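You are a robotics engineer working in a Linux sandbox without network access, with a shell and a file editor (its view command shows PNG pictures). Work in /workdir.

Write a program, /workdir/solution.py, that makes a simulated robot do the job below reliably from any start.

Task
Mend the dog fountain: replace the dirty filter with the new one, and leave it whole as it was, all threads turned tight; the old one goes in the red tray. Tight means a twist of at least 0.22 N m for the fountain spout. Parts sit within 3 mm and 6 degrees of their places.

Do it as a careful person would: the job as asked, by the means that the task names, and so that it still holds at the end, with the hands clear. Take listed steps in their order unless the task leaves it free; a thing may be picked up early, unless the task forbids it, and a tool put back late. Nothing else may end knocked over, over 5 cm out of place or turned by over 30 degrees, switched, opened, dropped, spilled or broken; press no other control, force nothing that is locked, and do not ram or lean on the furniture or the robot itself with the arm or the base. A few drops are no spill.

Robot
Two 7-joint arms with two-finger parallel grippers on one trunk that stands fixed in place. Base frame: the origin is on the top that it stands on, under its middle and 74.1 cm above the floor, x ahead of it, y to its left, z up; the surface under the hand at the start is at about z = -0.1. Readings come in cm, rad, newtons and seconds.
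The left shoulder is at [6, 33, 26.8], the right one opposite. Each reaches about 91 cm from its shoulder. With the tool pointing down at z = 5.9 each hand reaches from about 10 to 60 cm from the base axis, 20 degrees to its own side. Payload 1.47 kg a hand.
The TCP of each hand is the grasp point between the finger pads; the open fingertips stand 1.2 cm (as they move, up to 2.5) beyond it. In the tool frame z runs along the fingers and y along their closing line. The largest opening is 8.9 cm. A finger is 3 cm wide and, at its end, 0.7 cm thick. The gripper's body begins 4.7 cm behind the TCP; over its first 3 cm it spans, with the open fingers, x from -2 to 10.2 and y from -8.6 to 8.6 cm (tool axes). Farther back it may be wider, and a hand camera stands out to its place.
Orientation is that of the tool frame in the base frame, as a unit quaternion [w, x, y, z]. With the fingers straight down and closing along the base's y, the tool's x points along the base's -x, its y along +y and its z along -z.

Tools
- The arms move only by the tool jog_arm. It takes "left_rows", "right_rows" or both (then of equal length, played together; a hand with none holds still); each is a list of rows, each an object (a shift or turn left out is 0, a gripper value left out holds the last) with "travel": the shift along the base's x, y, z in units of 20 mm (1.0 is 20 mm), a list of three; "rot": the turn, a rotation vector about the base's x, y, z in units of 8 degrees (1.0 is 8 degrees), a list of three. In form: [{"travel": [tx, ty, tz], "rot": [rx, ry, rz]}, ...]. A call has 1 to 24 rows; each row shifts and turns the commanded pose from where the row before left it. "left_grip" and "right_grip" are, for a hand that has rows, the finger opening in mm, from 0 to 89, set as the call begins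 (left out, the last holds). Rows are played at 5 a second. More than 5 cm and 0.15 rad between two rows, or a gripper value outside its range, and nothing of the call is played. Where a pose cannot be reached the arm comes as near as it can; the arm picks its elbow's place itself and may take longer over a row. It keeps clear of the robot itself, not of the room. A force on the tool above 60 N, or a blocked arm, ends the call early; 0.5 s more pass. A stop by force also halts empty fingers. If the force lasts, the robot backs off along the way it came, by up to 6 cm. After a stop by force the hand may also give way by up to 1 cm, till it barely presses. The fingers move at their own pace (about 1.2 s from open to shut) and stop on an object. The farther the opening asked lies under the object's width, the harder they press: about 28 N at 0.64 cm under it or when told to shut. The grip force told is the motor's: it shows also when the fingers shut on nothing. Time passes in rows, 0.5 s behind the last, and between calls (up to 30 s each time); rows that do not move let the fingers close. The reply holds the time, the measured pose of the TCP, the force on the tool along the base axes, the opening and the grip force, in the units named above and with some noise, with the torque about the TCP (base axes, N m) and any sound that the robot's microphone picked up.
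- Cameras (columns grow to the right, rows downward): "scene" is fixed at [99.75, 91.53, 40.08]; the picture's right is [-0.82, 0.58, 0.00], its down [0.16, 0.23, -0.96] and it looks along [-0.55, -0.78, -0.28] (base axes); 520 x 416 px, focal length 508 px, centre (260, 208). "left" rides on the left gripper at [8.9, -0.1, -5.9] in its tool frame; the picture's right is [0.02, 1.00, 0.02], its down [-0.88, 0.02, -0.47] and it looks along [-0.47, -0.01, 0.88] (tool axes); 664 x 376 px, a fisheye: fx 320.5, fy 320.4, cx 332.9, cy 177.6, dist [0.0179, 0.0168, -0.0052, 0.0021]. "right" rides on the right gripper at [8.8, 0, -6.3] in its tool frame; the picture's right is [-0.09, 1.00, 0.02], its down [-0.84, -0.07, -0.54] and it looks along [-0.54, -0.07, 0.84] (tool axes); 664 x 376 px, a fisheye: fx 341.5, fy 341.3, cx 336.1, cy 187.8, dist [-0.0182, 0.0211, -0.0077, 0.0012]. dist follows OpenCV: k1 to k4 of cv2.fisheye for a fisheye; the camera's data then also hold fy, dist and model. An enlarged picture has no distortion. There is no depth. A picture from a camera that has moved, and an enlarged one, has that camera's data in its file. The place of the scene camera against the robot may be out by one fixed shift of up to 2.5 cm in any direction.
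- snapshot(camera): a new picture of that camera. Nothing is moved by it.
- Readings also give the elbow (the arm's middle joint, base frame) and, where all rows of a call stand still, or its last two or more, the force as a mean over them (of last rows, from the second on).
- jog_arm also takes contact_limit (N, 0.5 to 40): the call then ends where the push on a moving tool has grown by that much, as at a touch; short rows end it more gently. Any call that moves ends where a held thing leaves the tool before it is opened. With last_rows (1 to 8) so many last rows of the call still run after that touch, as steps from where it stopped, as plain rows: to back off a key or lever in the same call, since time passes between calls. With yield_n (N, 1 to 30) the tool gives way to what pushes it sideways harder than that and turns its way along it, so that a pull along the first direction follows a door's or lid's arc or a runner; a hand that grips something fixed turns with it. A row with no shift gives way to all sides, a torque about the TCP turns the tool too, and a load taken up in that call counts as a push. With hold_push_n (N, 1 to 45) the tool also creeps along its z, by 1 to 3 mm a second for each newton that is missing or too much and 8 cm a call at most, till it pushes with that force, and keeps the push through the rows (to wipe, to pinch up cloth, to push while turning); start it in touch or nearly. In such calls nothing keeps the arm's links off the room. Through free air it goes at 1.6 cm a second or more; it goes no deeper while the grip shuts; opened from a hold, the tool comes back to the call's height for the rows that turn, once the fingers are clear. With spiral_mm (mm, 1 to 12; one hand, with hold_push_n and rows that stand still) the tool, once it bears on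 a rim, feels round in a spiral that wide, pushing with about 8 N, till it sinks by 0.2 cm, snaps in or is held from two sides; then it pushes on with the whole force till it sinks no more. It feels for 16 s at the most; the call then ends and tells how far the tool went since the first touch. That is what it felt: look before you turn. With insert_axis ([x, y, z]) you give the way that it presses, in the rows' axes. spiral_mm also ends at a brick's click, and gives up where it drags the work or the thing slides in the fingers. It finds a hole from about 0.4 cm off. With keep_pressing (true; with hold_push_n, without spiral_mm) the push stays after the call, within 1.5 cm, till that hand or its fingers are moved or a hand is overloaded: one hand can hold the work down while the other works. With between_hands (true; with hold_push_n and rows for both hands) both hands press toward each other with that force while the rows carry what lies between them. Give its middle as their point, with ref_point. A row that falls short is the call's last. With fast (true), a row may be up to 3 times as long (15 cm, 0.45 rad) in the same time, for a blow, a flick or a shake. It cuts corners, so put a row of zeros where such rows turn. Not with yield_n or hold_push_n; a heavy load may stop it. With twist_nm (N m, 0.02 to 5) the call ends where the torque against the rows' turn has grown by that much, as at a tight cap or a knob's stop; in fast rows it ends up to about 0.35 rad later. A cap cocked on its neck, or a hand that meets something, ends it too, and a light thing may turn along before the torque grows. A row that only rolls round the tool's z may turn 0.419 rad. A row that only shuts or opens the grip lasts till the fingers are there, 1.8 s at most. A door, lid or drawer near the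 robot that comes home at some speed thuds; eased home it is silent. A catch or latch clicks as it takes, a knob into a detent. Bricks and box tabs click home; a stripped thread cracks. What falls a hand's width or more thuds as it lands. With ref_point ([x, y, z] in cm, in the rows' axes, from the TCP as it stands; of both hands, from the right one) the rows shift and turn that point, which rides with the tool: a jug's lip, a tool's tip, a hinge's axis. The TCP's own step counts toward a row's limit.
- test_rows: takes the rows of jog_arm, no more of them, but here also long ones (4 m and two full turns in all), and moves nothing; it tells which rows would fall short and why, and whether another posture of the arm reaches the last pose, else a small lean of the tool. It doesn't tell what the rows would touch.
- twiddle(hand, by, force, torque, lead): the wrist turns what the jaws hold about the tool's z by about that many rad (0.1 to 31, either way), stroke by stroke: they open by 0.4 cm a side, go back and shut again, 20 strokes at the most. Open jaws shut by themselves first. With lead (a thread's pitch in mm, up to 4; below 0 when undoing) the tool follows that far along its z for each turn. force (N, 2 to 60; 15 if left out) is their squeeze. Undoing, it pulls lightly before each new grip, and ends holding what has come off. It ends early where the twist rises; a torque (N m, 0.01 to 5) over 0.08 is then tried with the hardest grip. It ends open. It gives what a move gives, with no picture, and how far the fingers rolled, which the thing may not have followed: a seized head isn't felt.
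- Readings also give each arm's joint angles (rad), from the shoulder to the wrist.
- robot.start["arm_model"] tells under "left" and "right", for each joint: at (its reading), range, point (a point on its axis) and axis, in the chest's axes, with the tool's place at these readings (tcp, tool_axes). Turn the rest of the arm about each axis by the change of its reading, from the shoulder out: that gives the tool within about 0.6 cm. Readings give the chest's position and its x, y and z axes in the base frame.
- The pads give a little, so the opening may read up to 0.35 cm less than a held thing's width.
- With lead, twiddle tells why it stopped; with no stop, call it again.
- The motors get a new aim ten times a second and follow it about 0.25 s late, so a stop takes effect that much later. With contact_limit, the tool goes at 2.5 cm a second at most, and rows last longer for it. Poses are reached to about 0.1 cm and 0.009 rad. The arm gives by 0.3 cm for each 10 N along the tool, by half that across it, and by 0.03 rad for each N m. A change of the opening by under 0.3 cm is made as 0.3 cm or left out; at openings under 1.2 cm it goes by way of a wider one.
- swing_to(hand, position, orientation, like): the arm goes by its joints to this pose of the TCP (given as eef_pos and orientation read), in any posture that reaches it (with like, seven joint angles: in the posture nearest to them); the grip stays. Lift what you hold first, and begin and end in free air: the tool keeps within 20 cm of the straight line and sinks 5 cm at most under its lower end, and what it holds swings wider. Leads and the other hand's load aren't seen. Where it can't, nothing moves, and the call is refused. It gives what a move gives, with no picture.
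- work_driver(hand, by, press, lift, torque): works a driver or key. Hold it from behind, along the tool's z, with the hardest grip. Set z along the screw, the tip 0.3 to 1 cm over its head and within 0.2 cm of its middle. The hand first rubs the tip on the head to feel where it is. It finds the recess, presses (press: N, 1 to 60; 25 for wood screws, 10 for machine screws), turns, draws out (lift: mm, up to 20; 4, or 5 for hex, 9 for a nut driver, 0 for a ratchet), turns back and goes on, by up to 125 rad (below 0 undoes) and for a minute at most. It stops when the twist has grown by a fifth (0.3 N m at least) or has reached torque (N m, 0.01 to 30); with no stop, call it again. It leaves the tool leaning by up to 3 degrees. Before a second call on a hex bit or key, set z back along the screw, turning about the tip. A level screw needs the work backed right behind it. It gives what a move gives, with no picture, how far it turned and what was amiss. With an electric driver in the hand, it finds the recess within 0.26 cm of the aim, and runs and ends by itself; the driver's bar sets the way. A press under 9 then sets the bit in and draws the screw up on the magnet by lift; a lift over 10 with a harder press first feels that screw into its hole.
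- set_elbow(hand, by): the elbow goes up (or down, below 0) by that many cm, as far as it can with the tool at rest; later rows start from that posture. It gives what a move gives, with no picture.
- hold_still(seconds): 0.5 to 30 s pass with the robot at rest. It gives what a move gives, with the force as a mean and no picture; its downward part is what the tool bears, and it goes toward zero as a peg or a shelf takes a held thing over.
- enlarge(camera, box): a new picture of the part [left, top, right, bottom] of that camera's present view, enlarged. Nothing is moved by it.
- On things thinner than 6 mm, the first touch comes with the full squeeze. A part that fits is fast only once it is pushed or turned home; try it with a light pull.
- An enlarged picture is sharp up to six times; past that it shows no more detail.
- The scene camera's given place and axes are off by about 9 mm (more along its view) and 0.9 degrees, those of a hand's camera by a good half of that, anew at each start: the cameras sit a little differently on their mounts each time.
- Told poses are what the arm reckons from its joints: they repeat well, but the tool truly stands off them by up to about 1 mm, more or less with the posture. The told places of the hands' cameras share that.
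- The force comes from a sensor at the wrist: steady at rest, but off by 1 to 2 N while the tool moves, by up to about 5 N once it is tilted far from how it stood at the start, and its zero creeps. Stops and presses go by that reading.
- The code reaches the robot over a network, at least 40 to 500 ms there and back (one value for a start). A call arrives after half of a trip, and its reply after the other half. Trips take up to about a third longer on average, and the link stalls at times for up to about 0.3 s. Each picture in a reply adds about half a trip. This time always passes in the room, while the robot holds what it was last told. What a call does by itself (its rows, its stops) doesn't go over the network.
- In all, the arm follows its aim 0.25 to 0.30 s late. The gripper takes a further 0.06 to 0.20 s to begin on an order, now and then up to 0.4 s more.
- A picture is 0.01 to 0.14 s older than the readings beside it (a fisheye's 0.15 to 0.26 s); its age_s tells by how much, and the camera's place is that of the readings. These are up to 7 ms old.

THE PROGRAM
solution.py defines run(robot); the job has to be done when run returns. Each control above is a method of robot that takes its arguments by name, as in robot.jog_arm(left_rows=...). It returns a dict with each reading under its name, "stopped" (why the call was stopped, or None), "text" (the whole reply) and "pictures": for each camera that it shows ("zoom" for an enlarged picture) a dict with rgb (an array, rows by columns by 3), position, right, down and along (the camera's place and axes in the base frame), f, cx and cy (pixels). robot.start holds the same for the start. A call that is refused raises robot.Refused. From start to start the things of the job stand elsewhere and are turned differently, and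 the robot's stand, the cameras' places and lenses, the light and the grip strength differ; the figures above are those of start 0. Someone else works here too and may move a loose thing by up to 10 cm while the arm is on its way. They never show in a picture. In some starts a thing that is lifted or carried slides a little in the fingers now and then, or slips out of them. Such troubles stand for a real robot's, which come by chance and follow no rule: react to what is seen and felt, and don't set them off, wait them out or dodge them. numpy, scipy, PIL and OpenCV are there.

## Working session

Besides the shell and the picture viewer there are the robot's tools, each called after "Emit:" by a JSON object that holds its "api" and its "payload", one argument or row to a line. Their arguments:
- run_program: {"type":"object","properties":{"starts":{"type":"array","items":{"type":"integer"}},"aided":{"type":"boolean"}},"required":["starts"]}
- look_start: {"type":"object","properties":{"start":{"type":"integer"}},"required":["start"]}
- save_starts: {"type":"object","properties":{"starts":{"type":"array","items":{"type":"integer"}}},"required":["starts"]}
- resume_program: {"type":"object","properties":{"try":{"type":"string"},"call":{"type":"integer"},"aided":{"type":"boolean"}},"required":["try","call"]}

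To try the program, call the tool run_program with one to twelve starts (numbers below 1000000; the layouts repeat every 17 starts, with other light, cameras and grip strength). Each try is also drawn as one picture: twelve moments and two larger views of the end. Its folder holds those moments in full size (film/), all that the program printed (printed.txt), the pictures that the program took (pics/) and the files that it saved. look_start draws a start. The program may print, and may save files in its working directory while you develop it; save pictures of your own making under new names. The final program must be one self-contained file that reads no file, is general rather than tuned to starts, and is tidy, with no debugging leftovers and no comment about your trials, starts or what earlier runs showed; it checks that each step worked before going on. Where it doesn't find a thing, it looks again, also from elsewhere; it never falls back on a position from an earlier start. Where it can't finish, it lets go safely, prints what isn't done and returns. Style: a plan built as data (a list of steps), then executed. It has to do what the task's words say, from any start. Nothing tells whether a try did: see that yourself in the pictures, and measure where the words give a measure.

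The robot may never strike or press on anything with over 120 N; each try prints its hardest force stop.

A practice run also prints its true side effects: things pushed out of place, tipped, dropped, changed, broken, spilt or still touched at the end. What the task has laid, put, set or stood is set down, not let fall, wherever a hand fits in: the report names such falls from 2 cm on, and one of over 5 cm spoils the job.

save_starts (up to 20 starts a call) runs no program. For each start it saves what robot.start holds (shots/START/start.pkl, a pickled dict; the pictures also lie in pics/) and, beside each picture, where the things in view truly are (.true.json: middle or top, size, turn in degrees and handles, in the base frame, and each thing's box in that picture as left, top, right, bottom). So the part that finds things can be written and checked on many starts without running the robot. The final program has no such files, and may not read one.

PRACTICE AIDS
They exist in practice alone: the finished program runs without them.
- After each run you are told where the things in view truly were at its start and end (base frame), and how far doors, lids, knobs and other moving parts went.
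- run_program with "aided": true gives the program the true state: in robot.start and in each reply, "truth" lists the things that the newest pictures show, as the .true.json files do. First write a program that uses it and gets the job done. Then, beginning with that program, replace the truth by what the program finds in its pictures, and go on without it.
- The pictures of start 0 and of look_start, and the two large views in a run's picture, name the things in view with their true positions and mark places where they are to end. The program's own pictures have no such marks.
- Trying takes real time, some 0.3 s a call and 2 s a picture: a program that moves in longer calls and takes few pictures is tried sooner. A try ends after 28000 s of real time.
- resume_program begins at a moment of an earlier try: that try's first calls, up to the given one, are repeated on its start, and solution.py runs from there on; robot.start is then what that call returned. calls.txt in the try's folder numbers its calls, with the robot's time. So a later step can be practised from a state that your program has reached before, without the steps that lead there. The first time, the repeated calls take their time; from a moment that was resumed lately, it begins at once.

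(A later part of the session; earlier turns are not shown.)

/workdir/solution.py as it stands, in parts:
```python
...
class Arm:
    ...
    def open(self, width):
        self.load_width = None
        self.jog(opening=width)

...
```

```bash
cd /workdir && grep -nE "^ *(17[0-9]|18[0-9]|19[0-9]|20[0-9])\b" runs/036_start214/calls.txt | cut -c1-140 | grep -E "snapshot|enlarge"; python3 -c "
from PIL import Image
ims=[Image.open(f'runs/036_start214/pics/{n}.png').convert('RGB') for n in ['190_left','192_left','193_zoom','375_zoom']]
W=sum(i.width for i in ims[:2]);H=max(i.height for i in ims[:2])+max(i.height for i in ims[2:])
o=Image.new('RGB',(max(W,sum(i.width for i in ims[2:])),H))
o.paste(ims[0],(0,0));o.paste(ims[1],(ims[0].width,0));o.paste(ims[2],(0,ims[0].height));o.paste(ims[3],(ims[2].width,ims[0].height))
o.save('/tmp/check214.png')"; cmp solution.py runs/036_start214/solution.py && echo same
```

```text
170:170 317.6 s snapshot
173:173 321.0 s enlarge
184:184 341.4 s snapshot
194:194 360.4 s snapshot
196:196 363.2 s snapshot
197:197 363.8 s enlarge
199:199 367.2 s enlarge
208:208 383.0 s enlarge
same
```

View /tmp/check214.png

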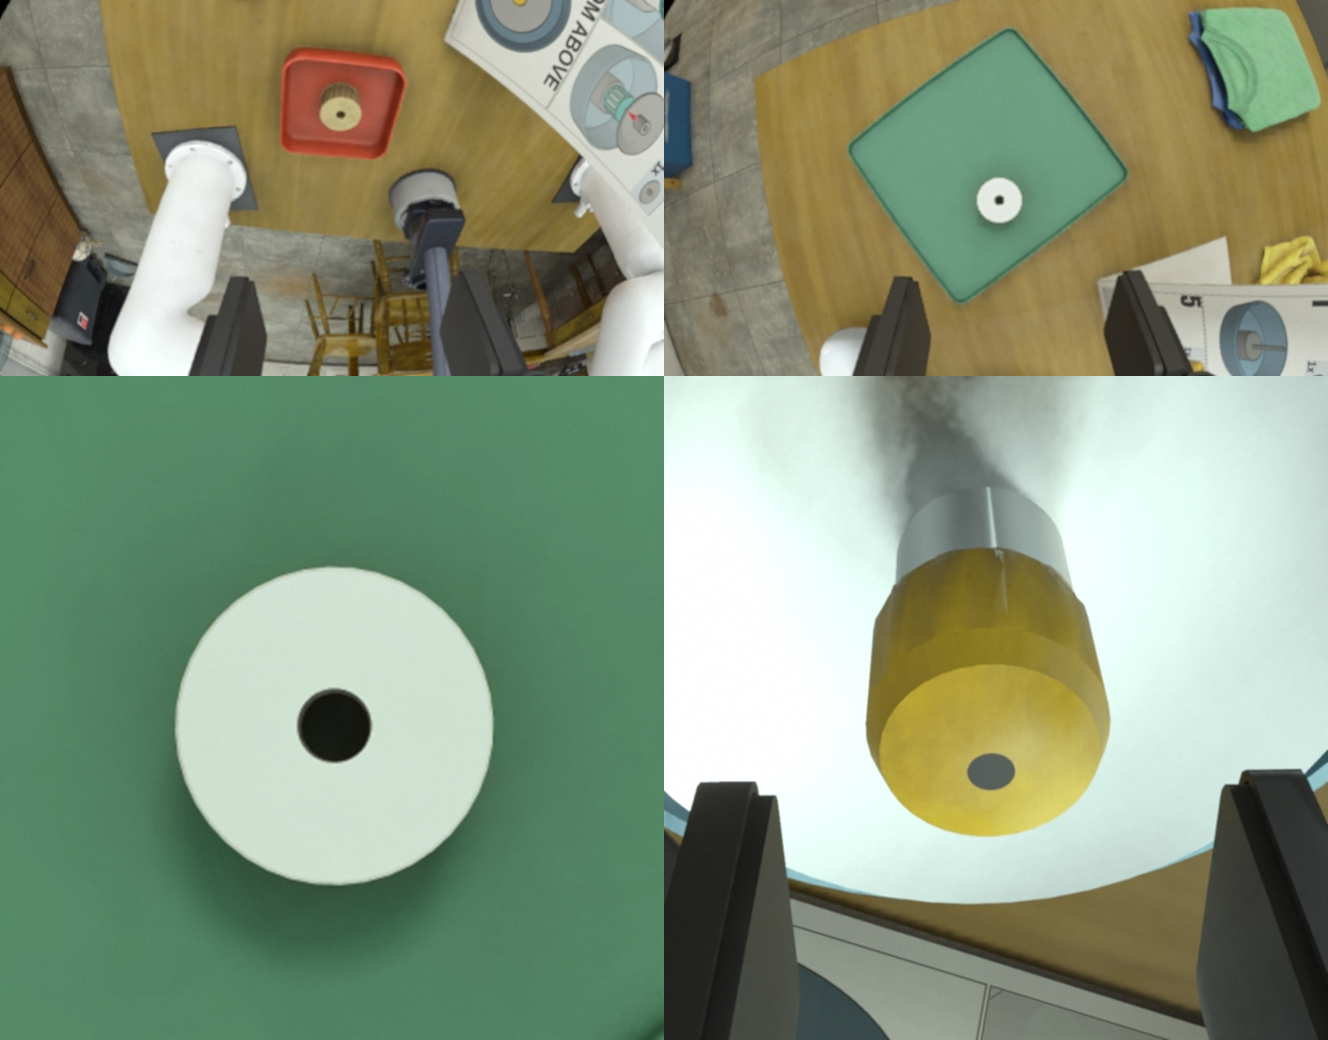

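```bash
cd /workdir && sed -n 420,860p solution.py
```

```text
            if short > 8 and long < 20 and squareness > best:
                best, middle = squareness, grid[0, 0] + step * np.array([row, column, 0])
    return middle


# -------------------------------------------------------------------- arms

class Arm:
    """One arm: its newest readings, its moves and its camera."""

    def __init__(self, robot, side):
        self.robot, self.side = robot, side
        self.load_width = None
        self.read(robot.start)
        self.correction = np.zeros(6)
        self.lens = robot.start["pictures"][side]
        self.lens_pose = (self.pos, self.rot)

    def read(self, reply):
        """Take in a reply's readings and return why the call was stopped, if it was."""
        own = {key.partition("_")[2]: value for key, value in reply.items() if key.startswith(self.side + "_")}
        self.pos = np.array(own["eef_pos"], float)
        self.rot = Rotation.from_quat(np.roll(own["orientation"], -1)).as_matrix()
        self.force = np.array(own.get("mean force", own["wrist_force"]))
        self.width, self.joints = own["width"], own["joint angles"]
        if self.load_width and self.width < self.load_width - 0.8:
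            self.load_width = None
            raise Failed("the part slipped out of the fingers")
        if "out of reach" in reply.get("text", ""):
            raise Failed(f"the {self.side} hand can't get to its place")
        return reply.get("stopped")

    def jog(self, shift=ZERO, turn=ZERO, step=3.0, arc=0.14, rest=0, opening=None, **options):
        """Shift and turn the tool by rows of at most step and arc, then stand still for rest rows."""
        count = int(np.ceil(max(np.linalg.norm(shift) / step, np.linalg.norm(turn) / arc, 1)))
        row = {"travel": (shift / count / 2).tolist(), "rot": (turn / count / (8 * DEG)).tolist()}
        rows = [row] * count + [{}] * rest
        if opening is not None:
            options[self.side + "_grip"] = float(np.clip(10 * opening, 0, 89))
        for first in range(0, len(rows), 24):
            stopped = self.read(self.robot.jog_arm(**{self.side + "_rows": rows[first:first + 24]}, **options))
            if stopped:
                return stopped
        return None

    def head_for(self, pos, rot=None, **options):
        turn = ZERO if rot is None else Rotation.from_matrix(rot @ self.rot.T).as_rotvec()
        roll = self.joints[6] + turn[2] - bearing(pos, self.side) + bearing(self.pos, self.side)
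        if rot is not None and abs(self.joints[6]) > 1 and abs(roll) > 3:
            self.jog(turn=-self.joints[6] * UP)  # the short way round would run into the wrist's stop
            turn = Rotation.from_matrix(rot @ self.rot.T).as_rotvec()
        return self.jog(pos - self.pos, turn, **options)

    def move(self, pos, rot=None, exact=False, **options):
        """Go straight to a pose, and fail if it isn't reached."""
        stopped = self.head_for(pos, rot, rest=0 if exact else 2, **options)
        if not stopped and np.linalg.norm(pos - self.pos) > 0.5:  # rows go on from the last aim, which a press offsets
            stopped = self.head_for(pos, rot, rest=2, **options)
        if np.linalg.norm(pos - self.pos) > (0.5 if exact else 1.5):
            raise Failed(f"the {self.side} hand did not get to its place ({stopped or 'out of reach'})")
        if exact:
            self.head_for(pos, rot, rest=2)

    def touch(self, shift, force, step=0.4):
        """Shift the tool gently till it meets that force; tell whether it did."""
        return bool(self.jog(shift, step=step, contact_limit=force))

    def push_down(self, z, force, step=0.4):
        """Lower the tool to a height, easing it past snags with that force; tell whether it got there."""
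        while self.pos[2] > z + 0.1 and self.touch((z - self.pos[2]) * UP, force, step):
            snag = self.pos[2]
            self.jog(rest=2, hold_push_n=force, insert_axis=[0, 0, -1])
            if snag - self.pos[2] < 0.2:
                return False
        return True

    def land(self, z, force):
        """Lower the tool till it bears, slowly near the height where it should; return how much higher it is."""
        if self.push_down(z + 0.6, force):
            for push in sorted({min(force, 8), force}):
                if self.pos[2] > z + 0.25:
                    self.push_down(z - 1.6, push, step=0.12)
        return self.pos[2] - z

    def swing(self, pos, rot, roll=0.0):
        """Go to a pose by the joints, into the posture with the elbow up."""
        like = [-bearing(pos, self.side), 0, 0, 1.8, 0, 1.2, roll]
        if self.side == "right":
            like[0] *= -1
        self.read(self.robot.swing_to(hand=self.side, position=pos.tolist(), like=[float(q) for q in like],
                                      orientation=np.roll(Rotation.from_matrix(rot).as_quat(), 1).tolist()))

    def open(self, width):
        self.load_width = None
        self.jog(opening=width)

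    def close_on(self, width, tolerance=0.45):
        """Grip with full force, and fail unless the fingers stop at about that width."""
        self.jog(opening=0, rest=1)
        if abs(self.width + 0.15 - width) > tolerance:
            raise Failed(f"the {self.side} fingers stopped at {self.width} cm, not at {width:.1f}")
        self.load_width = self.width

    def camera(self, pos=None, rot=None):
        """The camera's geometry at a pose of the tool, by default the present one."""
        pos, rot = (self.pos, self.rot) if pos is None else (pos, rot)
        turn = rot @ self.lens_pose[1].T
        moved = {key: turn @ self.lens[key] for key in ("right", "down", "along")}
        moved["position"] = pos + turn @ (self.lens["position"] - self.lens_pose[0])
        return View({**self.lens, **moved}, self.correction)

    def look(self):
        return View(self.robot.snapshot(camera=self.side)["pictures"][self.side], self.correction)

    def zoom(self, point, radius):
        """An enlarged view of what lies within radius of a point."""
        camera = self.camera()
        half = max(radius * self.lens["f"] / np.linalg.norm(point - camera.eye), 40)
        size = np.array(self.lens["rgb"].shape[1::-1])
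        half = min(half, size[1] / 2)
        middle = np.clip(camera.project(point), half, size - half)
        box = [int(edge) for edge in (*(middle - half), *(middle + half))]
        return View(self.robot.enlarge(camera=self.side, box=box)["pictures"]["zoom"], self.correction)

    def sight(self, *guesses):
        """The pose in which the camera sees a part, near one of the guesses; or None."""
        return fit_part(self.zoom(guesses[0].middle, guesses[0].part.radius + SLACK), guesses)


# --------------------------------------------------------------------- job

# Poses from which the table is searched: distance and bearing from the left shoulder, height, tilt.
LOOKOUTS = [(42, -0.25, 38, 0.2), (68, -0.25, 34, 0.55), (32, -0.8, 36, 0.0), (52, 0.1, 38, 0.3)]
# Poses round the spout that gauge the camera: outward, leftward, upward, yaw and tilt in degrees.
GAUGE_POSES = [(-5, 0, 16, 0, 20), (0, 0, 7, -60, 0), (0, 0, 8, 30, 0), (0, 0, 6, 120, 0),
               (0, 0, 2.2, 0, 0), (-3, 0, 4.5, 0, 40), (-3, 6, 13, 0, 5)]
STANDBY = np.array([37.0, -33.0, 43.0])  # of the right hand
STROKE = 120 * DEG
FLAT = 68 * DEG  # tilt of the hand that turns a fallen part over, and its yaw off the arm's line
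GAP = 0.8  # between an open finger and the part
LEAD = 1.9  # how far beyond the TCP a tilted hand takes a part
THREAD = 0.7  # how far over its seat the spout stands when it is just undone


def rim_tool(yaw):
    """Axes of the right tool when its fingers straddle the bowl's rim."""
    return tool(yaw, 15 * DEG, -90 * DEG)


class Grip(Pose):
    """The pose of the part in the left hand, in tool axes."""

    @property
    def tilt(self):
        """The tool's tilt at which the part stands upright."""
        return np.arctan2(self.axis[0], -self.axis[2])

    @property
    def upright(self):
        return -self.axis[2] > np.cos(55 * DEG)


class Job:
    """What is known about the work, and the steps that change it."""

    def __init__(self, robot):
        self.left, self.right = Arm(robot, "left"), Arm(robot, "right")
        self.parts, self.scale = PARTS, 1.0
        self.foot = ZERO                # the fountain's axis, on the table
        self.pile = None                # height of the uppermost part's top over the table
        self.on_stem = {"dirty filter", "cage", "dish", "spout"}
        self.paired = False             # whether the cage clings to the dish
        self.grid = self.bare = None    # a map of the table, and where it is bare
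        self.red_tray = None
        self.places = {}                # where the middle of each loose part was last known to be
        self.berths = {}                # free places on the table, set aside for parts
        self.pushes_back = []           # sweeps that bring a drawn tray back to its place
        self.at_work = None             # the part last handled
        self.grip = None
        self.balked = []                # ways in which the hand faced when it failed to get round a loose part
        self.steadied = False           # whether the right hand is at the bowl

    # ---- moving about

    def on_axis(self, height):
        return self.foot + height * UP

    def in_bowl(self, point):
        low = point[2] < self.foot[2] + self.parts["cage"].seat
        return low and level_distance(point, self.foot) < RIM_RADIUS * self.scale

    def overhead(self, point):
        """A point, raised if need be till the hand and its load would clear the fountain."""
        clear = 26 if self.grip and self.grip.part.name == "dish" else 22
        return at_height(point, max(point[2], self.foot[2] + clear * self.scale))

    def travel(self, pos, rot, **options):
        """Bring the left tool to a pose by a way that leads over the fountain."""
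        arm = self.left
        if level_distance(pos, arm.pos) > 3:
            start, end = self.overhead(arm.pos), self.overhead(pos)
            way = [(start, arm.rot), (end, rot)]
            if abs(bearing(end) - bearing(start)) > 30 * DEG:
                span = level_distance(np.array([start, end]), SHOULDER["left"]).mean()
                bend = SHOULDER["left"] + span * heading((bearing(start) + bearing(end)) / 2)
                way.insert(1, (at_height(bend, max(start[2], end[2])), rot))
            for point, axes in way:
                if min(np.linalg.norm(point - arm.pos), np.linalg.norm(point - pos)) > 0.5:
                    arm.move(within_reach(point, axes), axes)
        arm.move(pos, rot, **options)

    def look_at(self, point, distance, rot=None, high=0.0):
        """A view of a point from that far off, in which it lies the angle high above the middle."""
        arm = self.left
        for tilt in np.arange(0, 70, 5) * DEG:
            axes = tool(bearing(point), tilt) if rot is None else rot
            camera = arm.camera(ZERO, axes)
            pos = point - distance * camera.axes @ (0, -np.sin(high), np.cos(high)) - camera.eye
            if overreach(pos, axes) == 0:
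                break
        self.travel(within_reach(self.overhead(pos), axes), axes)
        if abs(arm.joints[2]) > 0.4 or arm.joints[5] < 0:  # the elbow has wandered or the wrist has flipped
            arm.swing(arm.pos, arm.rot, arm.joints[6])
        return arm.look()

    def lookouts(self, first=None):
        """Views of a place, if one is given, and then of the whole work area, taken one by one."""
        if first is not None:
            yield self.look_at(first, 38)
            yield self.look_at(first, 40, tool(bearing(first) - 50 * DEG, 35 * DEG))
        for span, angle, height, tilt in LOOKOUTS:
            self.travel(at_height(SHOULDER["left"] + span * heading(angle), height), tool(angle, tilt))
            yield self.left.look()

    def raise_hands(self):
        span, angle, height, tilt = LOOKOUTS[0]
        self.right.move(at_height(self.right.pos, STANDBY[2]))
        self.right.swing(STANDBY, rim_tool(bearing(STANDBY, "right")), 90 * DEG)
        self.left.move(within_reach(at_height(self.left.pos, height), self.left.rot))
        self.left.swing(at_height(SHOULDER["left"] + span * heading(angle), height), tool(angle, tilt))

    # ---- finding things

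    def find_fountain(self):
        """Find the yellow spout that has the bowl's rim round it, and measure both."""
        spout = PARTS["spout"]
        for view in self.lookouts():
            for middle in find_spots(view, spout, at_height(view.eye, spout.seat - spout.height / 2)):
                if find_blue_disc(view, at_height(middle, RIM_HEIGHT), RIM_RADIUS, 2) is not None:
                    return self.measure_bowl(*self.gauge_camera(at_height(middle, spout.seat)))
        raise Failed("the fountain is nowhere to be seen")

    def gauge_camera(self, top):
        """Sight the spout from all round to learn the camera's true mount; return its top and wide views."""
        arm, outward = self.left, bearing(top)
        sightings, wide = [], []
        for out, aside, up, yaw, tilt in GAUGE_POSES:
            pos = top + out * heading(outward) + aside * heading(outward + 90 * DEG) + up * UP
            arm.move(pos, tool(outward + yaw * DEG, tilt * DEG))
            view = arm.zoom(top, 4)
            pose = fit_part(view, [Pose(PARTS["spout"], top, UP)])
            if pose is None:
                raise Failed("the spout is no longer where it was seen")
            sightings.append((view, pose.top))
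            if len(sightings) > 1:
                top, miss = intersect([(view.eye, point) for view, point in sightings])
                if miss > 2:
                    raise Failed("the spout has moved")
            if up > 7:
                wide.append(arm.look())

        def misses(unknown):
            gaps = []
            for told, point in sightings:
                true, ray = View(told.picture, unknown[:6]), (point - told.eye) @ told.axes
                gaps.append(np.cross((unknown[6:] - true.eye) @ true.axes, unit(ray)))
            return np.r_[np.ravel(gaps), 0.05 * unknown[:3], 2.5 * unknown[3:6]]

        fit = least_squares(misses, np.r_[arm.correction, top])
        if np.abs(fit.fun[:-6]).max() > 0.12:
            raise Failed("the sightings of the spout disagree")
        arm.correction = fit.x[:6]
        return fit.x[6:], [View(view.picture, arm.correction) for view in wide]

    def measure_bowl(self, top, views):
        """Take the fountain's size and the table's height from views of the rim round the spout."""
        guess = top - (PARTS["spout"].seat - RIM_HEIGHT) * UP
        rims = [(view.eye, fit_rim(view, guess, RIM_RADIUS, 1.2, 0.1)) for view in views]
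        centre, miss = intersect([(eye, rim.centre) for eye, rim in rims] + [(top, guess)])
        if miss > 0.2:
            raise Failed("the sightings of the bowl disagree")
        radii = [rim.radius * (eye[2] - centre[2]) / (eye[2] - guess[2]) for eye, rim in rims]
        self.scale = np.median(radii) / RIM_RADIUS
        self.parts = {name: part.scaled(self.scale) for name, part in PARTS.items()}
        self.foot = centre - RIM_HEIGHT * self.scale * UP
        self.pile = top[2] - self.foot[2]

    def stem_tool(self):
        """Axes of the left tool over the stem; a tilted hand comes from the side, to keep its wrist bent."""
        tilt = self.grip.tilt if self.grip else 0.0
        return tool(bearing(self.foot) - 2 * max(tilt, 0), tilt)

    def find_bowl(self):
        """Look at the bowl from above till it is seen where it was expected."""
        radius = RIM_RADIUS * self.scale
        for distance in (29, 29, 40, 29, 45, 29):
            expected = self.on_axis(RIM_HEIGHT * self.scale)
            view = self.look_at(expected, distance * self.scale, self.stem_tool(), 8 * DEG)
            centre = find_blue_disc(view, expected, radius, 16)
            if centre is not None:
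                self.foot = at_height(fit_rim(view, centre, radius, 0.8, 0.0005).centre, self.foot[2])
                if level_distance(self.foot, expected) < 1:
                    return
        raise Failed("the bowl is not seen near its place")

    def find_red_tray(self):
        """Look at the red tray, past what the hand holds, till it is seen where it was expected."""
        for _ in range(4):
            expected, way = self.red_tray, self.foot - self.red_tray
            view = self.look_at(expected, 40, tool(np.arctan2(way[1], way[0]), -20 * DEG), 15 * DEG)
            self.red_tray = self.search_red_tray(chain([view], self.lookouts()))
            if level_distance(self.red_tray, expected) < 2:
                return
        raise Failed("the red tray can't be made out")

    def search_red_tray(self, views):
        for view in views:
            middle = find_tray(view, self.foot[2] + 2.5)
            if middle is not None:
                return middle
        raise Failed("the red tray is nowhere to be seen")

    def find_part(self, part):
        """The pose of a loose part, looked for where it was last and then all over the table; or None."""
        known = self.places.get(part.name, self.on_axis(RIM_HEIGHT))
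        others = [place for name, place in self.places.items() if name != part.name]
        for view in self.lookouts(known):
            for near in find_spots(view, part, known, spread=25):
                pose = self.left.sight(*attitudes(part, near))
                if pose is None or not 0 < pose.middle[2] - self.foot[2] < 16:
                    continue
                if any(np.linalg.norm(pose.middle - place) < 2 for place in others):
                    continue
                if np.linalg.norm(pose.middle - known) < SLACK or self.is_solid(pose):
                    self.places[part.name] = pose.middle
                    return pose
        return None

    def is_solid(self, pose):
        """Whether a part keeps its place when seen from farther left, as a printed picture of it would not."""
        arm = self.left
        way = unit(pose.middle - arm.camera().eye)
        arm.move(within_reach(arm.pos + 10 * heading(bearing(arm.pos) + 90 * DEG), arm.rot))
        again = arm.sight(pose)
        if again is None:
            return False
        shift = again.middle - pose.middle
        return np.linalg.norm(np.cross(shift, way)) < 0.7 and abs(shift @ way) < 3

    # ---- room on the table

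    def survey(self):
        """Map the bare table, find the red tray and the new filter, and set places aside for parts."""
        views = list(self.lookouts())
        radius, new = RIM_RADIUS * self.scale, self.parts["new filter"]
        self.grid = level_grid(self.foot, 50, MAP_STEP)
        self.bare = bare_ground(views[:3], self.grid, self.foot, radius + 3, radius + 10)
        self.red_tray = self.search_red_tray(views)
        for middle in find_spots(views[1], new, at_height(views[1].eye, self.foot[2] + new.height / 2))[:1]:
            self.places[new.name] = middle
        for name in ("dish", "spout", "cage"):
            self.choose_berth(self.parts[name])

    def room(self, part):
        """For each point of the table's map, how far off the nearest edge or thing but that part is."""
        room = ndimage.distance_transform_edt(np.pad(self.bare, 1))[1:-1, 1:-1] * MAP_STEP
        room = np.minimum(room, level_distance(self.grid, self.foot) - RIM_RADIUS * self.scale)
        for name, place in {**self.berths, **self.places}.items():
            if name != part.name:
                room = np.minimum(room, level_distance(self.grid, place) - self.parts[name].span)
        return room

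    def on_map(self, layer, points):
        """What a layer of the table's map holds under the points."""
        cells = np.moveaxis(points - self.grid[0, 0], -1, 0)[:2] / MAP_STEP
        return ndimage.map_coordinates(layer, cells, order=0)

    def clearance(self, part, points):
        """How far points are from the fountain and from all loose parts but that one."""
        rim = RIM_RADIUS * self.scale
        posts = [(self.on_axis(STEM_HEIGHT * self.scale), 2.0),
                 (self.on_axis(PUMP_HEIGHT * self.scale), PUMP_RADIUS * self.scale)]
        for other in self.parts.values():
            if other.name in self.on_stem:
                posts.append((self.on_axis(other.seat), other.span))
            elif other.name in self.places and other is not part:
                posts.append((self.places[other.name] + other.height / 2 * UP, other.span))
        gaps = [np.maximum(level_distance(points, top) - radius, points[..., 2] - top[2]) for top, radius in posts]
        wall = np.maximum(np.abs(level_distance(points, self.foot) - rim + 0.5) - 0.5,
                          points[..., 2] - self.foot[2] - RIM_HEIGHT * self.scale)
        return np.min([wall, *gaps], axis=0)

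    def choose_berth(self, part):
        """Set a roomy place aside for a part, near the fountain and out of the right hand's way."""
        span, way = level_distance(self.grid, SHOULDER["left"]), level_distance(self.grid, self.foot)
        pinch = self.foot - RIM_RADIUS * self.scale * heading(bearing(self.foot, "right"))
        room = np.minimum(self.room(part), level_distance(self.grid, pinch) - 4)
        unfit = (span < 22.5) | (span > 66) | (way > 36)
        score = np.minimum(room, max(part.span + 4, 9)) - 0.05 * way - 100 * unfit
        self.berths[part.name] = best_point(self.grid, score)

    def choose_lane(self, part):
        """A free place for a part, with room to its left for the hand to lie nearly flat."""
        span, back = level_distance(self.grid, SHOULDER["left"]), -heading(bearing(self.grid) - FLAT)
        lane = np.min([self.clearance(part, self.grid + far * back - 10 * UP) for far in (8, 16, 24)], axis=0)
        score = np.minimum(self.room(part), 7) + np.minimum(lane, 9) - 0.05 * level_distance(self.grid, self.foot)
        return best_point(self.grid, score - 100 * ((span < 30) | (span > 68)))

    def hand_at(self, part, point, tilt, costs=np.abs(ROLLS)):
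        """The left tool's pose at a part; a nearly upright hand is rolled and shifted to where it has most room."""
        if not -10 * DEG < tilt < 3 * DEG or (self.grip and abs(self.grip.tilt) > 3 * DEG):
            return reaching(point, tilt, LEAD)
        room, half = self.room(part), part.radius + GAP
        corners = np.array([(9, 0, 0), (3, 7, 0), (3, -7, 0), (0, half + 0.7, 0), (0, -half - 0.7, 0)])
        hand = np.array([*product((-1.5, 0, 1.5), (-half - 0.7, -half, half, half + 0.7), [fingertip(2 * half)]),
                         *product(range(-2, 11, 2), range(-8, 9, 2), [-4.7])])
        choices = []
        for (roll, cost), shift in product(zip(ROLLS, costs), (0, 0.5, -0.5, 1, -1)):
            rot = tool(bearing(point), tilt, roll)
            pos = point + shift * rot[:, 0]
            spare = np.minimum(self.on_map(room, point + corners @ rot.T), (4, 0, 0, 2, 2)).sum()
            spare += 30 * min(self.clearance(part, pos + hand @ rot.T).min(), 0.4)
            spare -= sum(15 * (rot[:, 0] @ way) ** 8 + 5 * (rot[:, 0] @ way) for way in self.balked)
            choices.append((spare - cost - 3 * abs(shift), pos, rot))
        return max(choices, key=itemgetter(0))[1:]

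    # ---- the right hand

    def steady_bowl(self):
        """Pinch the bowl's rim with the right hand, so that the fountain can't turn or lift."""
        arm = self.right
```

```bash
cd /workdir && sed -n 860,1304p solution.py
```

```text
        arm = self.right

        def approach(back, **options):
            yaw = bearing(self.foot, "right")
            wall = self.on_axis(RIM_HEIGHT * self.scale) - (RIM_RADIUS - 0.3) * self.scale * heading(yaw)
            arm.move(wall - back * rim_tool(yaw)[:, 2], rim_tool(yaw), **options)

        self.find_bowl()
        self.steadied = True
        approach(30, opening=2.5)
        approach(12)
        self.find_bowl()
        approach(5)
        approach(0.6, step=0.5, contact_limit=5)
        arm.close_on(0.9, 0.5)
        self.find_bowl()

    def free_bowl(self):
        arm = self.right
        if self.steadied:
            arm.open(2.5)
            arm.move(arm.pos - (STANDBY[2] - 5 - arm.pos[2]) * arm.rot[:, 2])
            arm.swing(STANDBY, rim_tool(bearing(STANDBY, "right")), 90 * DEG)
            self.steadied = False

    # ---- taking parts

    def take(self, part):
        """Get a part upright into the left hand from wherever it is."""
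        for _ in range(7):
            if self.grip and self.grip.part is part and self.grip.upright:
                return
            self.put_down()
            self.at_work = part
            if part.name in self.on_stem:
                self.grip = Grip(part, self.unscrew(part) if part.name == "spout" else self.lift_off(part), -UP)
                self.on_stem.remove(part.name)
                self.free_bowl()
                continue
            pose = self.find_part(part)
            if "dish" in self.on_stem and (pose is None or self.in_bowl(pose.middle)):
                self.lay_aside("dish")
                continue
            if pose is None:
                raise Failed(f"the {part.name} is nowhere to be seen")
            lack = overreach(*reaching(pose.top, TILTS[-1], LEAD - 0.3))
            if lack > 0 and part.name == "new filter":
                self.draw_tray(pose.top, lack + 1.3)
            else:
                self.pick_up(pose)
        raise Failed(f"the {part.name} can't be taken upright")

    def reach_round(self, part, height, rot):
        """Bring the open fingers down round a part on the stem, as far as the stem's tip lets them."""
        arm = self.left
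        self.travel(self.on_axis(max(height, STEM_HEIGHT * self.scale) + 3.5), rot, opening=2 * part.radius + 1.4)
        arm.head_for(self.on_axis(height + part.above), rot, step=0.5, contact_limit=4)
        if arm.pos[2] > self.foot[2] + height + 1.4:
            raise Failed(f"the fingers don't get round the {part.name}")
        arm.move(at_height(self.foot, arm.pos[2] + 0.1), rot)

    def unscrew(self, spout):
        """Undo the spout till a light pull lifts it; return its top in tool axes."""
        arm = self.left
        self.steady_bowl()
        start = tool(bearing(self.foot, "right") - STROKE / 2)
        self.reach_round(spout, self.pile, start)
        rise = PITCH * STROKE / (2 * np.pi)
        for _ in range(24):
            unloaded = arm.force[2]
            arm.close_on(2 * spout.radius)
            arm.jog(rise * UP, STROKE * UP, arc=0.21)
            self.pile = min(self.pile + rise, spout.seat + THREAD)
            arm.jog(0.25 * UP, rest=2)
            if unloaded - arm.force[2] < 2.5 and not arm.touch(3.5 * UP, 6):
                return spout.above * UP
            arm.open(2 * spout.radius + 1.2)
            arm.move(self.on_axis(self.pile + spout.above), start, arc=0.3)
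        raise Failed("the spout does not come off its thread")

    def lift_off(self, part):
        """Draw a part up off the stem, with the bowl held if it sits tight; return its top in tool axes."""
        arm, cage = self.left, self.parts["cage"]
        way = STEM_HEIGHT * self.scale + 1 - (cage.seat - cage.height)
        snug = part.name == "dirty filter"
        if not snug:
            self.find_bowl()
            self.reach_round(part, part.seat, tool(bearing(self.foot)))
            start = arm.pos
            arm.close_on(2 * part.radius)
            if not arm.touch(way * UP, 6, step=0.5):
                return (self.on_axis(part.seat) - start) @ arm.rot
            arm.land(start[2], part.push)
            self.let_go()
        self.steady_bowl()
        self.reach_round(part, part.seat, tool(bearing(self.foot, "right")))
        start = arm.pos
        above = start[2] - self.foot[2] - part.seat
        arm.close_on(2 * part.radius)
        stuck = arm.touch(above * UP, 30, step=0.2)
        if not snug:
            self.free_bowl()
        elif above > 0.5:  # the stem's tip allowed only a shallow grip: take a deeper one
            arm.open(2 * part.radius + 1)
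            arm.move(start)
            arm.close_on(2 * part.radius)
            above = part.above
        if stuck or arm.touch(way * UP, 25 if snug else 6, step=0.5):
            raise Failed(f"the {part.name} sticks on the stem")
        return above * UP

    def grip_pose(self, pose):
        """The pose of the left tool for taking a loose part; a lying one is best taken with its top to the camera."""
        part = pose.part
        if abs(pose.axis[2]) > 0.7:
            point = pose.middle + (part.height / 2 + part.above) * UP
            return self.hand_at(part, point, best_tilt(point, LEAD))
        point = pose.middle + 1.3 * UP
        skew = np.arccos(heading(bearing(point) + ROLLS) @ unit(at_height(pose.axis, 0)))
        return self.hand_at(part, point, best_tilt(point, LEAD), 5 * skew + 30 * np.sin(2 * skew) ** 2)

    def pick_up(self, pose):
        """Take a loose part, sighting it anew on the way down."""
        arm, part = self.left, pose.part
        pos, rot = self.grip_pose(pose)
        self.travel(within_reach(pos + 7 * UP, rot), rot, opening=2 * (part.radius + GAP))
        pose = arm.sight(pose, Pose(part, pose.middle + part.height / 2 * UP, UP))
        if pose is None:
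            raise Failed(f"the {part.name} is no longer where it was")
        pos, rot = self.grip_pose(pose)
        arm.move(within_reach(pos + 5 * UP, rot), rot)
        if arm.head_for(pos, rot, step=0.5, contact_limit=5):
            if arm.pos[2] > pos[2] + 0.8:
                self.balked.append(rot[:, 0])
                raise Failed(f"the fingers don't get round the {part.name}")
            pos = arm.pos + 0.2 * UP
        self.balked.clear()
        arm.move(pos, rot)
        arm.close_on(part.height if abs(pose.axis @ rot[:, 1]) > 0.8 else 2 * part.radius)
        self.grip = Grip(part, (pose.top - arm.pos) @ arm.rot, pose.axis @ arm.rot)
        if arm.touch(within_reach(arm.pos + 4 * UP, rot) - arm.pos, 6, step=0.5):
            self.ease_down()
            raise Failed(f"the {part.name} is held fast")
        del self.places[part.name]
        if part.name == "dish" and pose.top[2] < self.foot[2] + part.height + 2:
            self.paired = False

    # ---- a tray that stands too far off

    def rake(self, start, end):
        """Sweep the rear corner of the shut fingertips along the ground, to slide a tray by its rim."""
        arm = self.left

        def pose(point):
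            yaw = bearing(point)
            axes = tool(yaw, best_tilt(point + 1.5 * heading(yaw) + 2.5 * UP, fingertip(0)))
            return point - axes @ (-1.5, 0, fingertip(0)), axes

        pos, rot = pose(start)
        self.travel(within_reach(pos + 8 * UP, rot), rot, opening=0)
        arm.move(within_reach(pos + 1.5 * UP, rot))
        if not arm.touch(pos - UP - arm.pos, 3, step=0.2):
            raise Failed("the fingers met no ground")
        arm.jog(0.15 * UP)
        pos, rot = pose(end + (arm.pos[2] - pos[2]) * UP)
        arm.head_for(pos, rot, step=0.4, contact_limit=20)
        arm.move(within_reach(arm.pos + 8 * UP, rot))
        arm.open(7)

    def draw_tray(self, top, pull):
        """Draw the tray on which a part stands that far toward the arm."""
        if self.on_map(self.bare, top[None]).any():
            raise Failed("the part is out of reach")
        outward = heading(bearing(top))
        foot = at_height(top, self.foot[2] + TRAY_FLOOR)
        grid = level_grid(foot, 24, MAP_STEP)
        floor = bare_ground([self.look_at(top, 32)], grid, foot, 4, 6)
        along, aside = (grid - foot) @ outward, (grid - foot) @ np.cross(UP, outward)
        fit = ((ndimage.distance_transform_edt(floor) * MAP_STEP > 2.2) & (np.abs(aside) > 6)
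               & (level_distance(grid, SHOULDER["left"]) < level_distance(top, SHOULDER["left"]) - pull))
        if not fit.any():
            raise Failed("the tray is out of reach")
        spot = best_point(grid, 100 * fit - np.abs(aside - aside[floor].mean()) - 0.3 * along)
        corners = cv2.boxPoints(cv2.minAreaRect(grid[floor][:, :2].astype(np.float32)))
        edge = spot
        while cv2.pointPolygonTest(corners, edge[:2].tolist(), True) > 0.3:
            edge = edge - 0.1 * outward
        self.rake(spot, edge - pull * outward)
        edge = at_height(edge, self.foot[2])
        self.pushes_back.append((edge - (pull + 5.5) * outward, edge - 3.2 * outward))

    def return_tray(self):
        while self.pushes_back:
            self.rake(*self.pushes_back[-1])
            self.pushes_back.pop()

    # ---- putting parts down

    def check_grip(self):
        """See how the held part now sits in the fingers."""
        arm, grip = self.left, self.grip
        expected = Pose(grip.part, arm.pos + arm.rot @ grip.top, arm.rot @ grip.axis)
        view = arm.zoom(expected.middle, grip.part.radius + SLACK)
        pose = fit_part(view, [expected])
        if pose:
            top = pose.top - view.eye + arm.camera().eye - arm.pos
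            self.grip = Grip(grip.part, top @ arm.rot, pose.axis @ arm.rot)

    def let_go(self):
        """Open the left fingers and draw them back."""
        arm, self.grip = self.left, None
        arm.open(arm.width + 1.6)
        arm.move(within_reach(arm.pos + 7 * UP, arm.rot))

    def set_down(self, place):
        """Lower the held part onto a place, and let it go once it stands there."""
        arm, part = self.left, self.grip.part
        props = [self.parts["cage"].height, 0.0] if part.name == "dish" else [0.0]
        top = place + (part.height + props[0]) * UP
        _, rot = self.hand_at(part, top, best_tilt(top, LEAD, self.grip.tilt))
        self.travel(within_reach(top + 6 * UP - rot @ self.grip.top, rot), rot)
        self.check_grip()
        for prop in props:
            high = arm.land(place[2] + prop + part.height - (rot @ self.grip.top)[2], 3)
            if high > -1.3:
                break
        if not -1.3 < high < 1.0:
            raise Failed(f"the {part.name} finds no level place to stand")
        self.places[part.name] = arm.pos + arm.rot @ self.grip.middle
        if part.name == "dish":
            self.paired = prop > 0
            if self.paired:
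                self.on_stem.discard("cage")
        self.let_go()

    def ease_down(self):
        """Lower whatever is held till it touches, and let it go."""
        arm, grip = self.left, self.grip
        if grip:
            arm.push_down(self.foot[2], 3, step=0.15)
            self.places[grip.part.name] = arm.pos + arm.rot @ grip.middle
            self.let_go()

    def put_down(self):
        """Put whatever is held on a free place; what isn't upright comes to rest a quarter turn farther on."""
        grip = self.grip
        if grip and grip.upright:
            self.choose_berth(grip.part)
            self.set_down(self.berths[grip.part.name])
        elif grip:
            place = self.choose_lane(grip.part)
            steep, flat = tool(bearing(place)), tool(bearing(place) - FLAT, FLAT)
            pos = place + 7 * UP - flat @ grip.middle
            self.travel(within_reach(self.overhead(pos), steep), steep)
            self.left.move(self.overhead(pos), flat)
            self.left.move(pos, step=0.5, contact_limit=5)
            self.ease_down()

    def lay_aside(self, name):
        """Take a part off the fountain and stand it on the table."""
        if name == "cage" and self.paired:
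            return
        part = self.parts[name]
        self.take(part)
        try:
            self.set_down(self.berths[name])
        except Failed:
            self.bare[level_distance(self.grid, self.berths[name]) < 1] = False
            self.choose_berth(part)
            raise

    def discard(self, name):
        """Take a part off the fountain and stand it in the red tray."""
        self.take(self.parts[name])
        self.find_red_tray()
        self.set_down(at_height(self.red_tray, self.foot[2] + TRAY_FLOOR))
        self.find_red_tray()
        if level_distance(self.red_tray, self.places[name]) > 3.5:
            raise Failed(f"the {name} is not in the red tray")

    # ---- building the fountain up

    def fetch(self, part):
        """Take a part and sight the bowl afresh; beforehand in the case of the dish, which would hide it."""
        if part.name == "dish":
            self.put_down()
            self.find_bowl()
            self.take(part)
        else:
            self.take(part)
            self.find_bowl()

    def put_on_stem(self):
        """Thread the held part onto the stem and lower it till it bears."""
        arm, part = self.left, self.grip.part
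        depth = part.height + (self.parts["cage"].height if part.name == "dish" and self.paired else 0)
        stem = STEM_HEIGHT * self.scale
        self.travel(self.on_axis(stem + depth + 2) - self.stem_tool() @ self.grip.top, self.stem_tool())
        self.check_grip()
        offset = self.stem_tool() @ self.grip.top
        arm.move(self.on_axis(stem + depth + 0.5) - offset, self.stem_tool(), exact=True)
        snug = part.name == "new filter"
        entered = self.foot[2] + stem + (0 if part.name == "cage" else part.height) - 0.8 - offset[2]
        if not arm.push_down(entered - 0.5 * snug, 18 if snug else 7, step=0.15):
            arm.jog(rest=2, hold_push_n=max(part.push, 10), spiral_mm=3, insert_axis=[0, 0, -1])
            if arm.pos[2] > entered + 0.15:
                raise Failed(f"the {part.name} does not find the stem")
        rest = part.seat + (THREAD if part.name == "spout" else 0)
        high = arm.land(self.foot[2] + rest - offset[2], part.push)
        if not (snug or -1.3 < high < 1.5):
            raise Failed(f"the {part.name} does not come to rest at its height")
        self.on_stem.add(part.name)
        self.let_go()

    def feel_top(self, part):
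        """Press down along the stem with the fingertips; return how far over a part's seat they bear."""
        opening = part.radius + 0.5
        seat = part.seat + fingertip(opening)
        self.find_bowl()
        self.travel(self.on_axis(STEM_HEIGHT * self.scale + 9), self.stem_tool(), opening=opening)
        high = self.left.land(self.foot[2] + seat, part.push)
        self.pile = part.seat + high
        self.let_go()
        return high

    def fit(self, name):
        """Put a part on the fountain, and make sure that it sits at its height."""
        if name == "cage" and self.paired:
            return
        part = self.parts[name]
        if name not in self.on_stem:
            self.fetch(part)
            below = {"dish": None if self.paired else "cage", "spout": "dish"}.get(name)
            if below and below not in self.on_stem:
                self.fit(below)
                self.fetch(part)
            self.put_on_stem()
        high = self.feel_top(part)
        if name == "dish" and high > -0.35:
            self.on_stem.add("cage")
        elif name == "dish" and self.paired:  # the cage has stayed behind
            self.paired = False
            self.places["cage"] = self.berths["dish"] + self.parts["cage"].height / 2 * UP
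        if not -0.35 < high < 0.35 + (THREAD if name == "spout" else 0):
            raise Failed(f"the {name} sits {high:.1f} cm off its height")

    def tighten(self, name):
        """Screw the spout down till it resists a twist well above what counts as tight."""
        arm, spout = self.left, self.parts[name]
        if name not in self.on_stem:
            self.fit(name)
        self.steady_bowl()
        start = tool(bearing(self.foot, "right") + STROKE / 2)
        self.reach_round(spout, self.pile, start)

        def resists(angle, twist, arc):
            sink = PITCH * angle / (2 * np.pi)
            arm.move(self.on_axis(self.pile + 0.1), start, arc=0.3)
            arm.close_on(2 * spout.radius)
            stopped = arm.jog(-2.5 * sink * UP, -angle * UP, arc=arc, twist_nm=twist)
            arm.open(2 * spout.radius + 1.2)
            self.pile = max(self.pile - sink, spout.seat)
            return "torque" in (stopped or "")

        tight = any(resists(STROKE, 0.28, 0.14) for _ in range(20))
        resists(70 * DEG, 0.42, 0.055)
        tight = tight and any(resists(40 * DEG, 0.3, 0.03) for _ in range(3))
        arm.move(arm.pos + 4 * UP)
        pose = arm.sight(Pose(spout, self.on_axis(spout.seat), UP))
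        if pose is None:
            raise Failed("the spout is not seen on the stem")
        self.pile = pose.top[2] - self.foot[2]
        if self.pile > spout.seat + 0.35:
            self.free_bowl()
            self.take(spout)
            raise Failed("the spout's thread did not take")
        if not tight:
            raise Failed("the spout is not tight")
        self.free_bowl()

    # ---- mishaps

    def recover(self):
        """Get both hands clear after a mishap, and find out whether the part at work is on the stem."""
        arm, part = self.left, self.at_work
        spot = arm.pos
        if not (self.grip and arm.load_width):
            if self.grip:
                self.places[part.name] = at_height(spot, self.foot[2] + RIM_HEIGHT)
            self.grip = None
            arm.open(max(arm.width + 1.2, 4))
        arm.head_for(within_reach(self.overhead(spot), arm.rot), step=0.5, contact_limit=8)
        self.free_bowl()
        self.raise_hands()
        if part and not self.grip and level_distance(spot, self.foot) < 3:
            if -0.35 < self.feel_top(part) < (7 if "filter" in part.name else 1.5):
                self.on_stem.add(part.name)
                self.places.pop(part.name, None)
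            else:
                self.on_stem.discard(part.name)

    def give_up(self):
        """Put down what is held and take the hands away, as far as that can be done."""
        for action in (self.recover, self.put_down, self.ease_down, self.raise_hands):
            try:
                action()
            except (Failed, self.left.robot.Refused) as trouble:
                print(f"While letting go: {trouble}")


PLAN = [
    ("raise the hands", Job.raise_hands),
    ("find the fountain", Job.find_fountain),
    ("survey the table", Job.survey),
    ("unscrew the spout", Job.lay_aside, "spout"),
    ("take the dish off", Job.lay_aside, "dish"),
    ("take the cage off", Job.lay_aside, "cage"),
    ("put the dirty filter in the red tray", Job.discard, "dirty filter"),
    ("fit the new filter", Job.fit, "new filter"),
    ("fit the cage", Job.fit, "cage"),
    ("fit the dish", Job.fit, "dish"),
    ("fit the spout", Job.fit, "spout"),
    ("screw the spout tight", Job.tighten, "spout"),
    ("push the parts tray back if it was drawn", Job.return_tray),
    ("take the hands away", Job.raise_hands),
]
ATTEMPTS = 8


def run(robot):
    job = Job(robot)
    for index, (wording, action, *arguments) in enumerate(PLAN):
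        for attempt in range(ATTEMPTS):
            try:
                if attempt:
                    job.recover()
                action(job, *arguments)
                break
            except (Failed, robot.Refused) as trouble:
                print(f"Trying to {wording}: {trouble}")
        else:
            job.give_up()
            print("Not done:", "; ".join(step[0] for step in PLAN[index:]))
            return
    print("Done: the new filter is in, the spout is tight and the old filter is in the red tray.")
```

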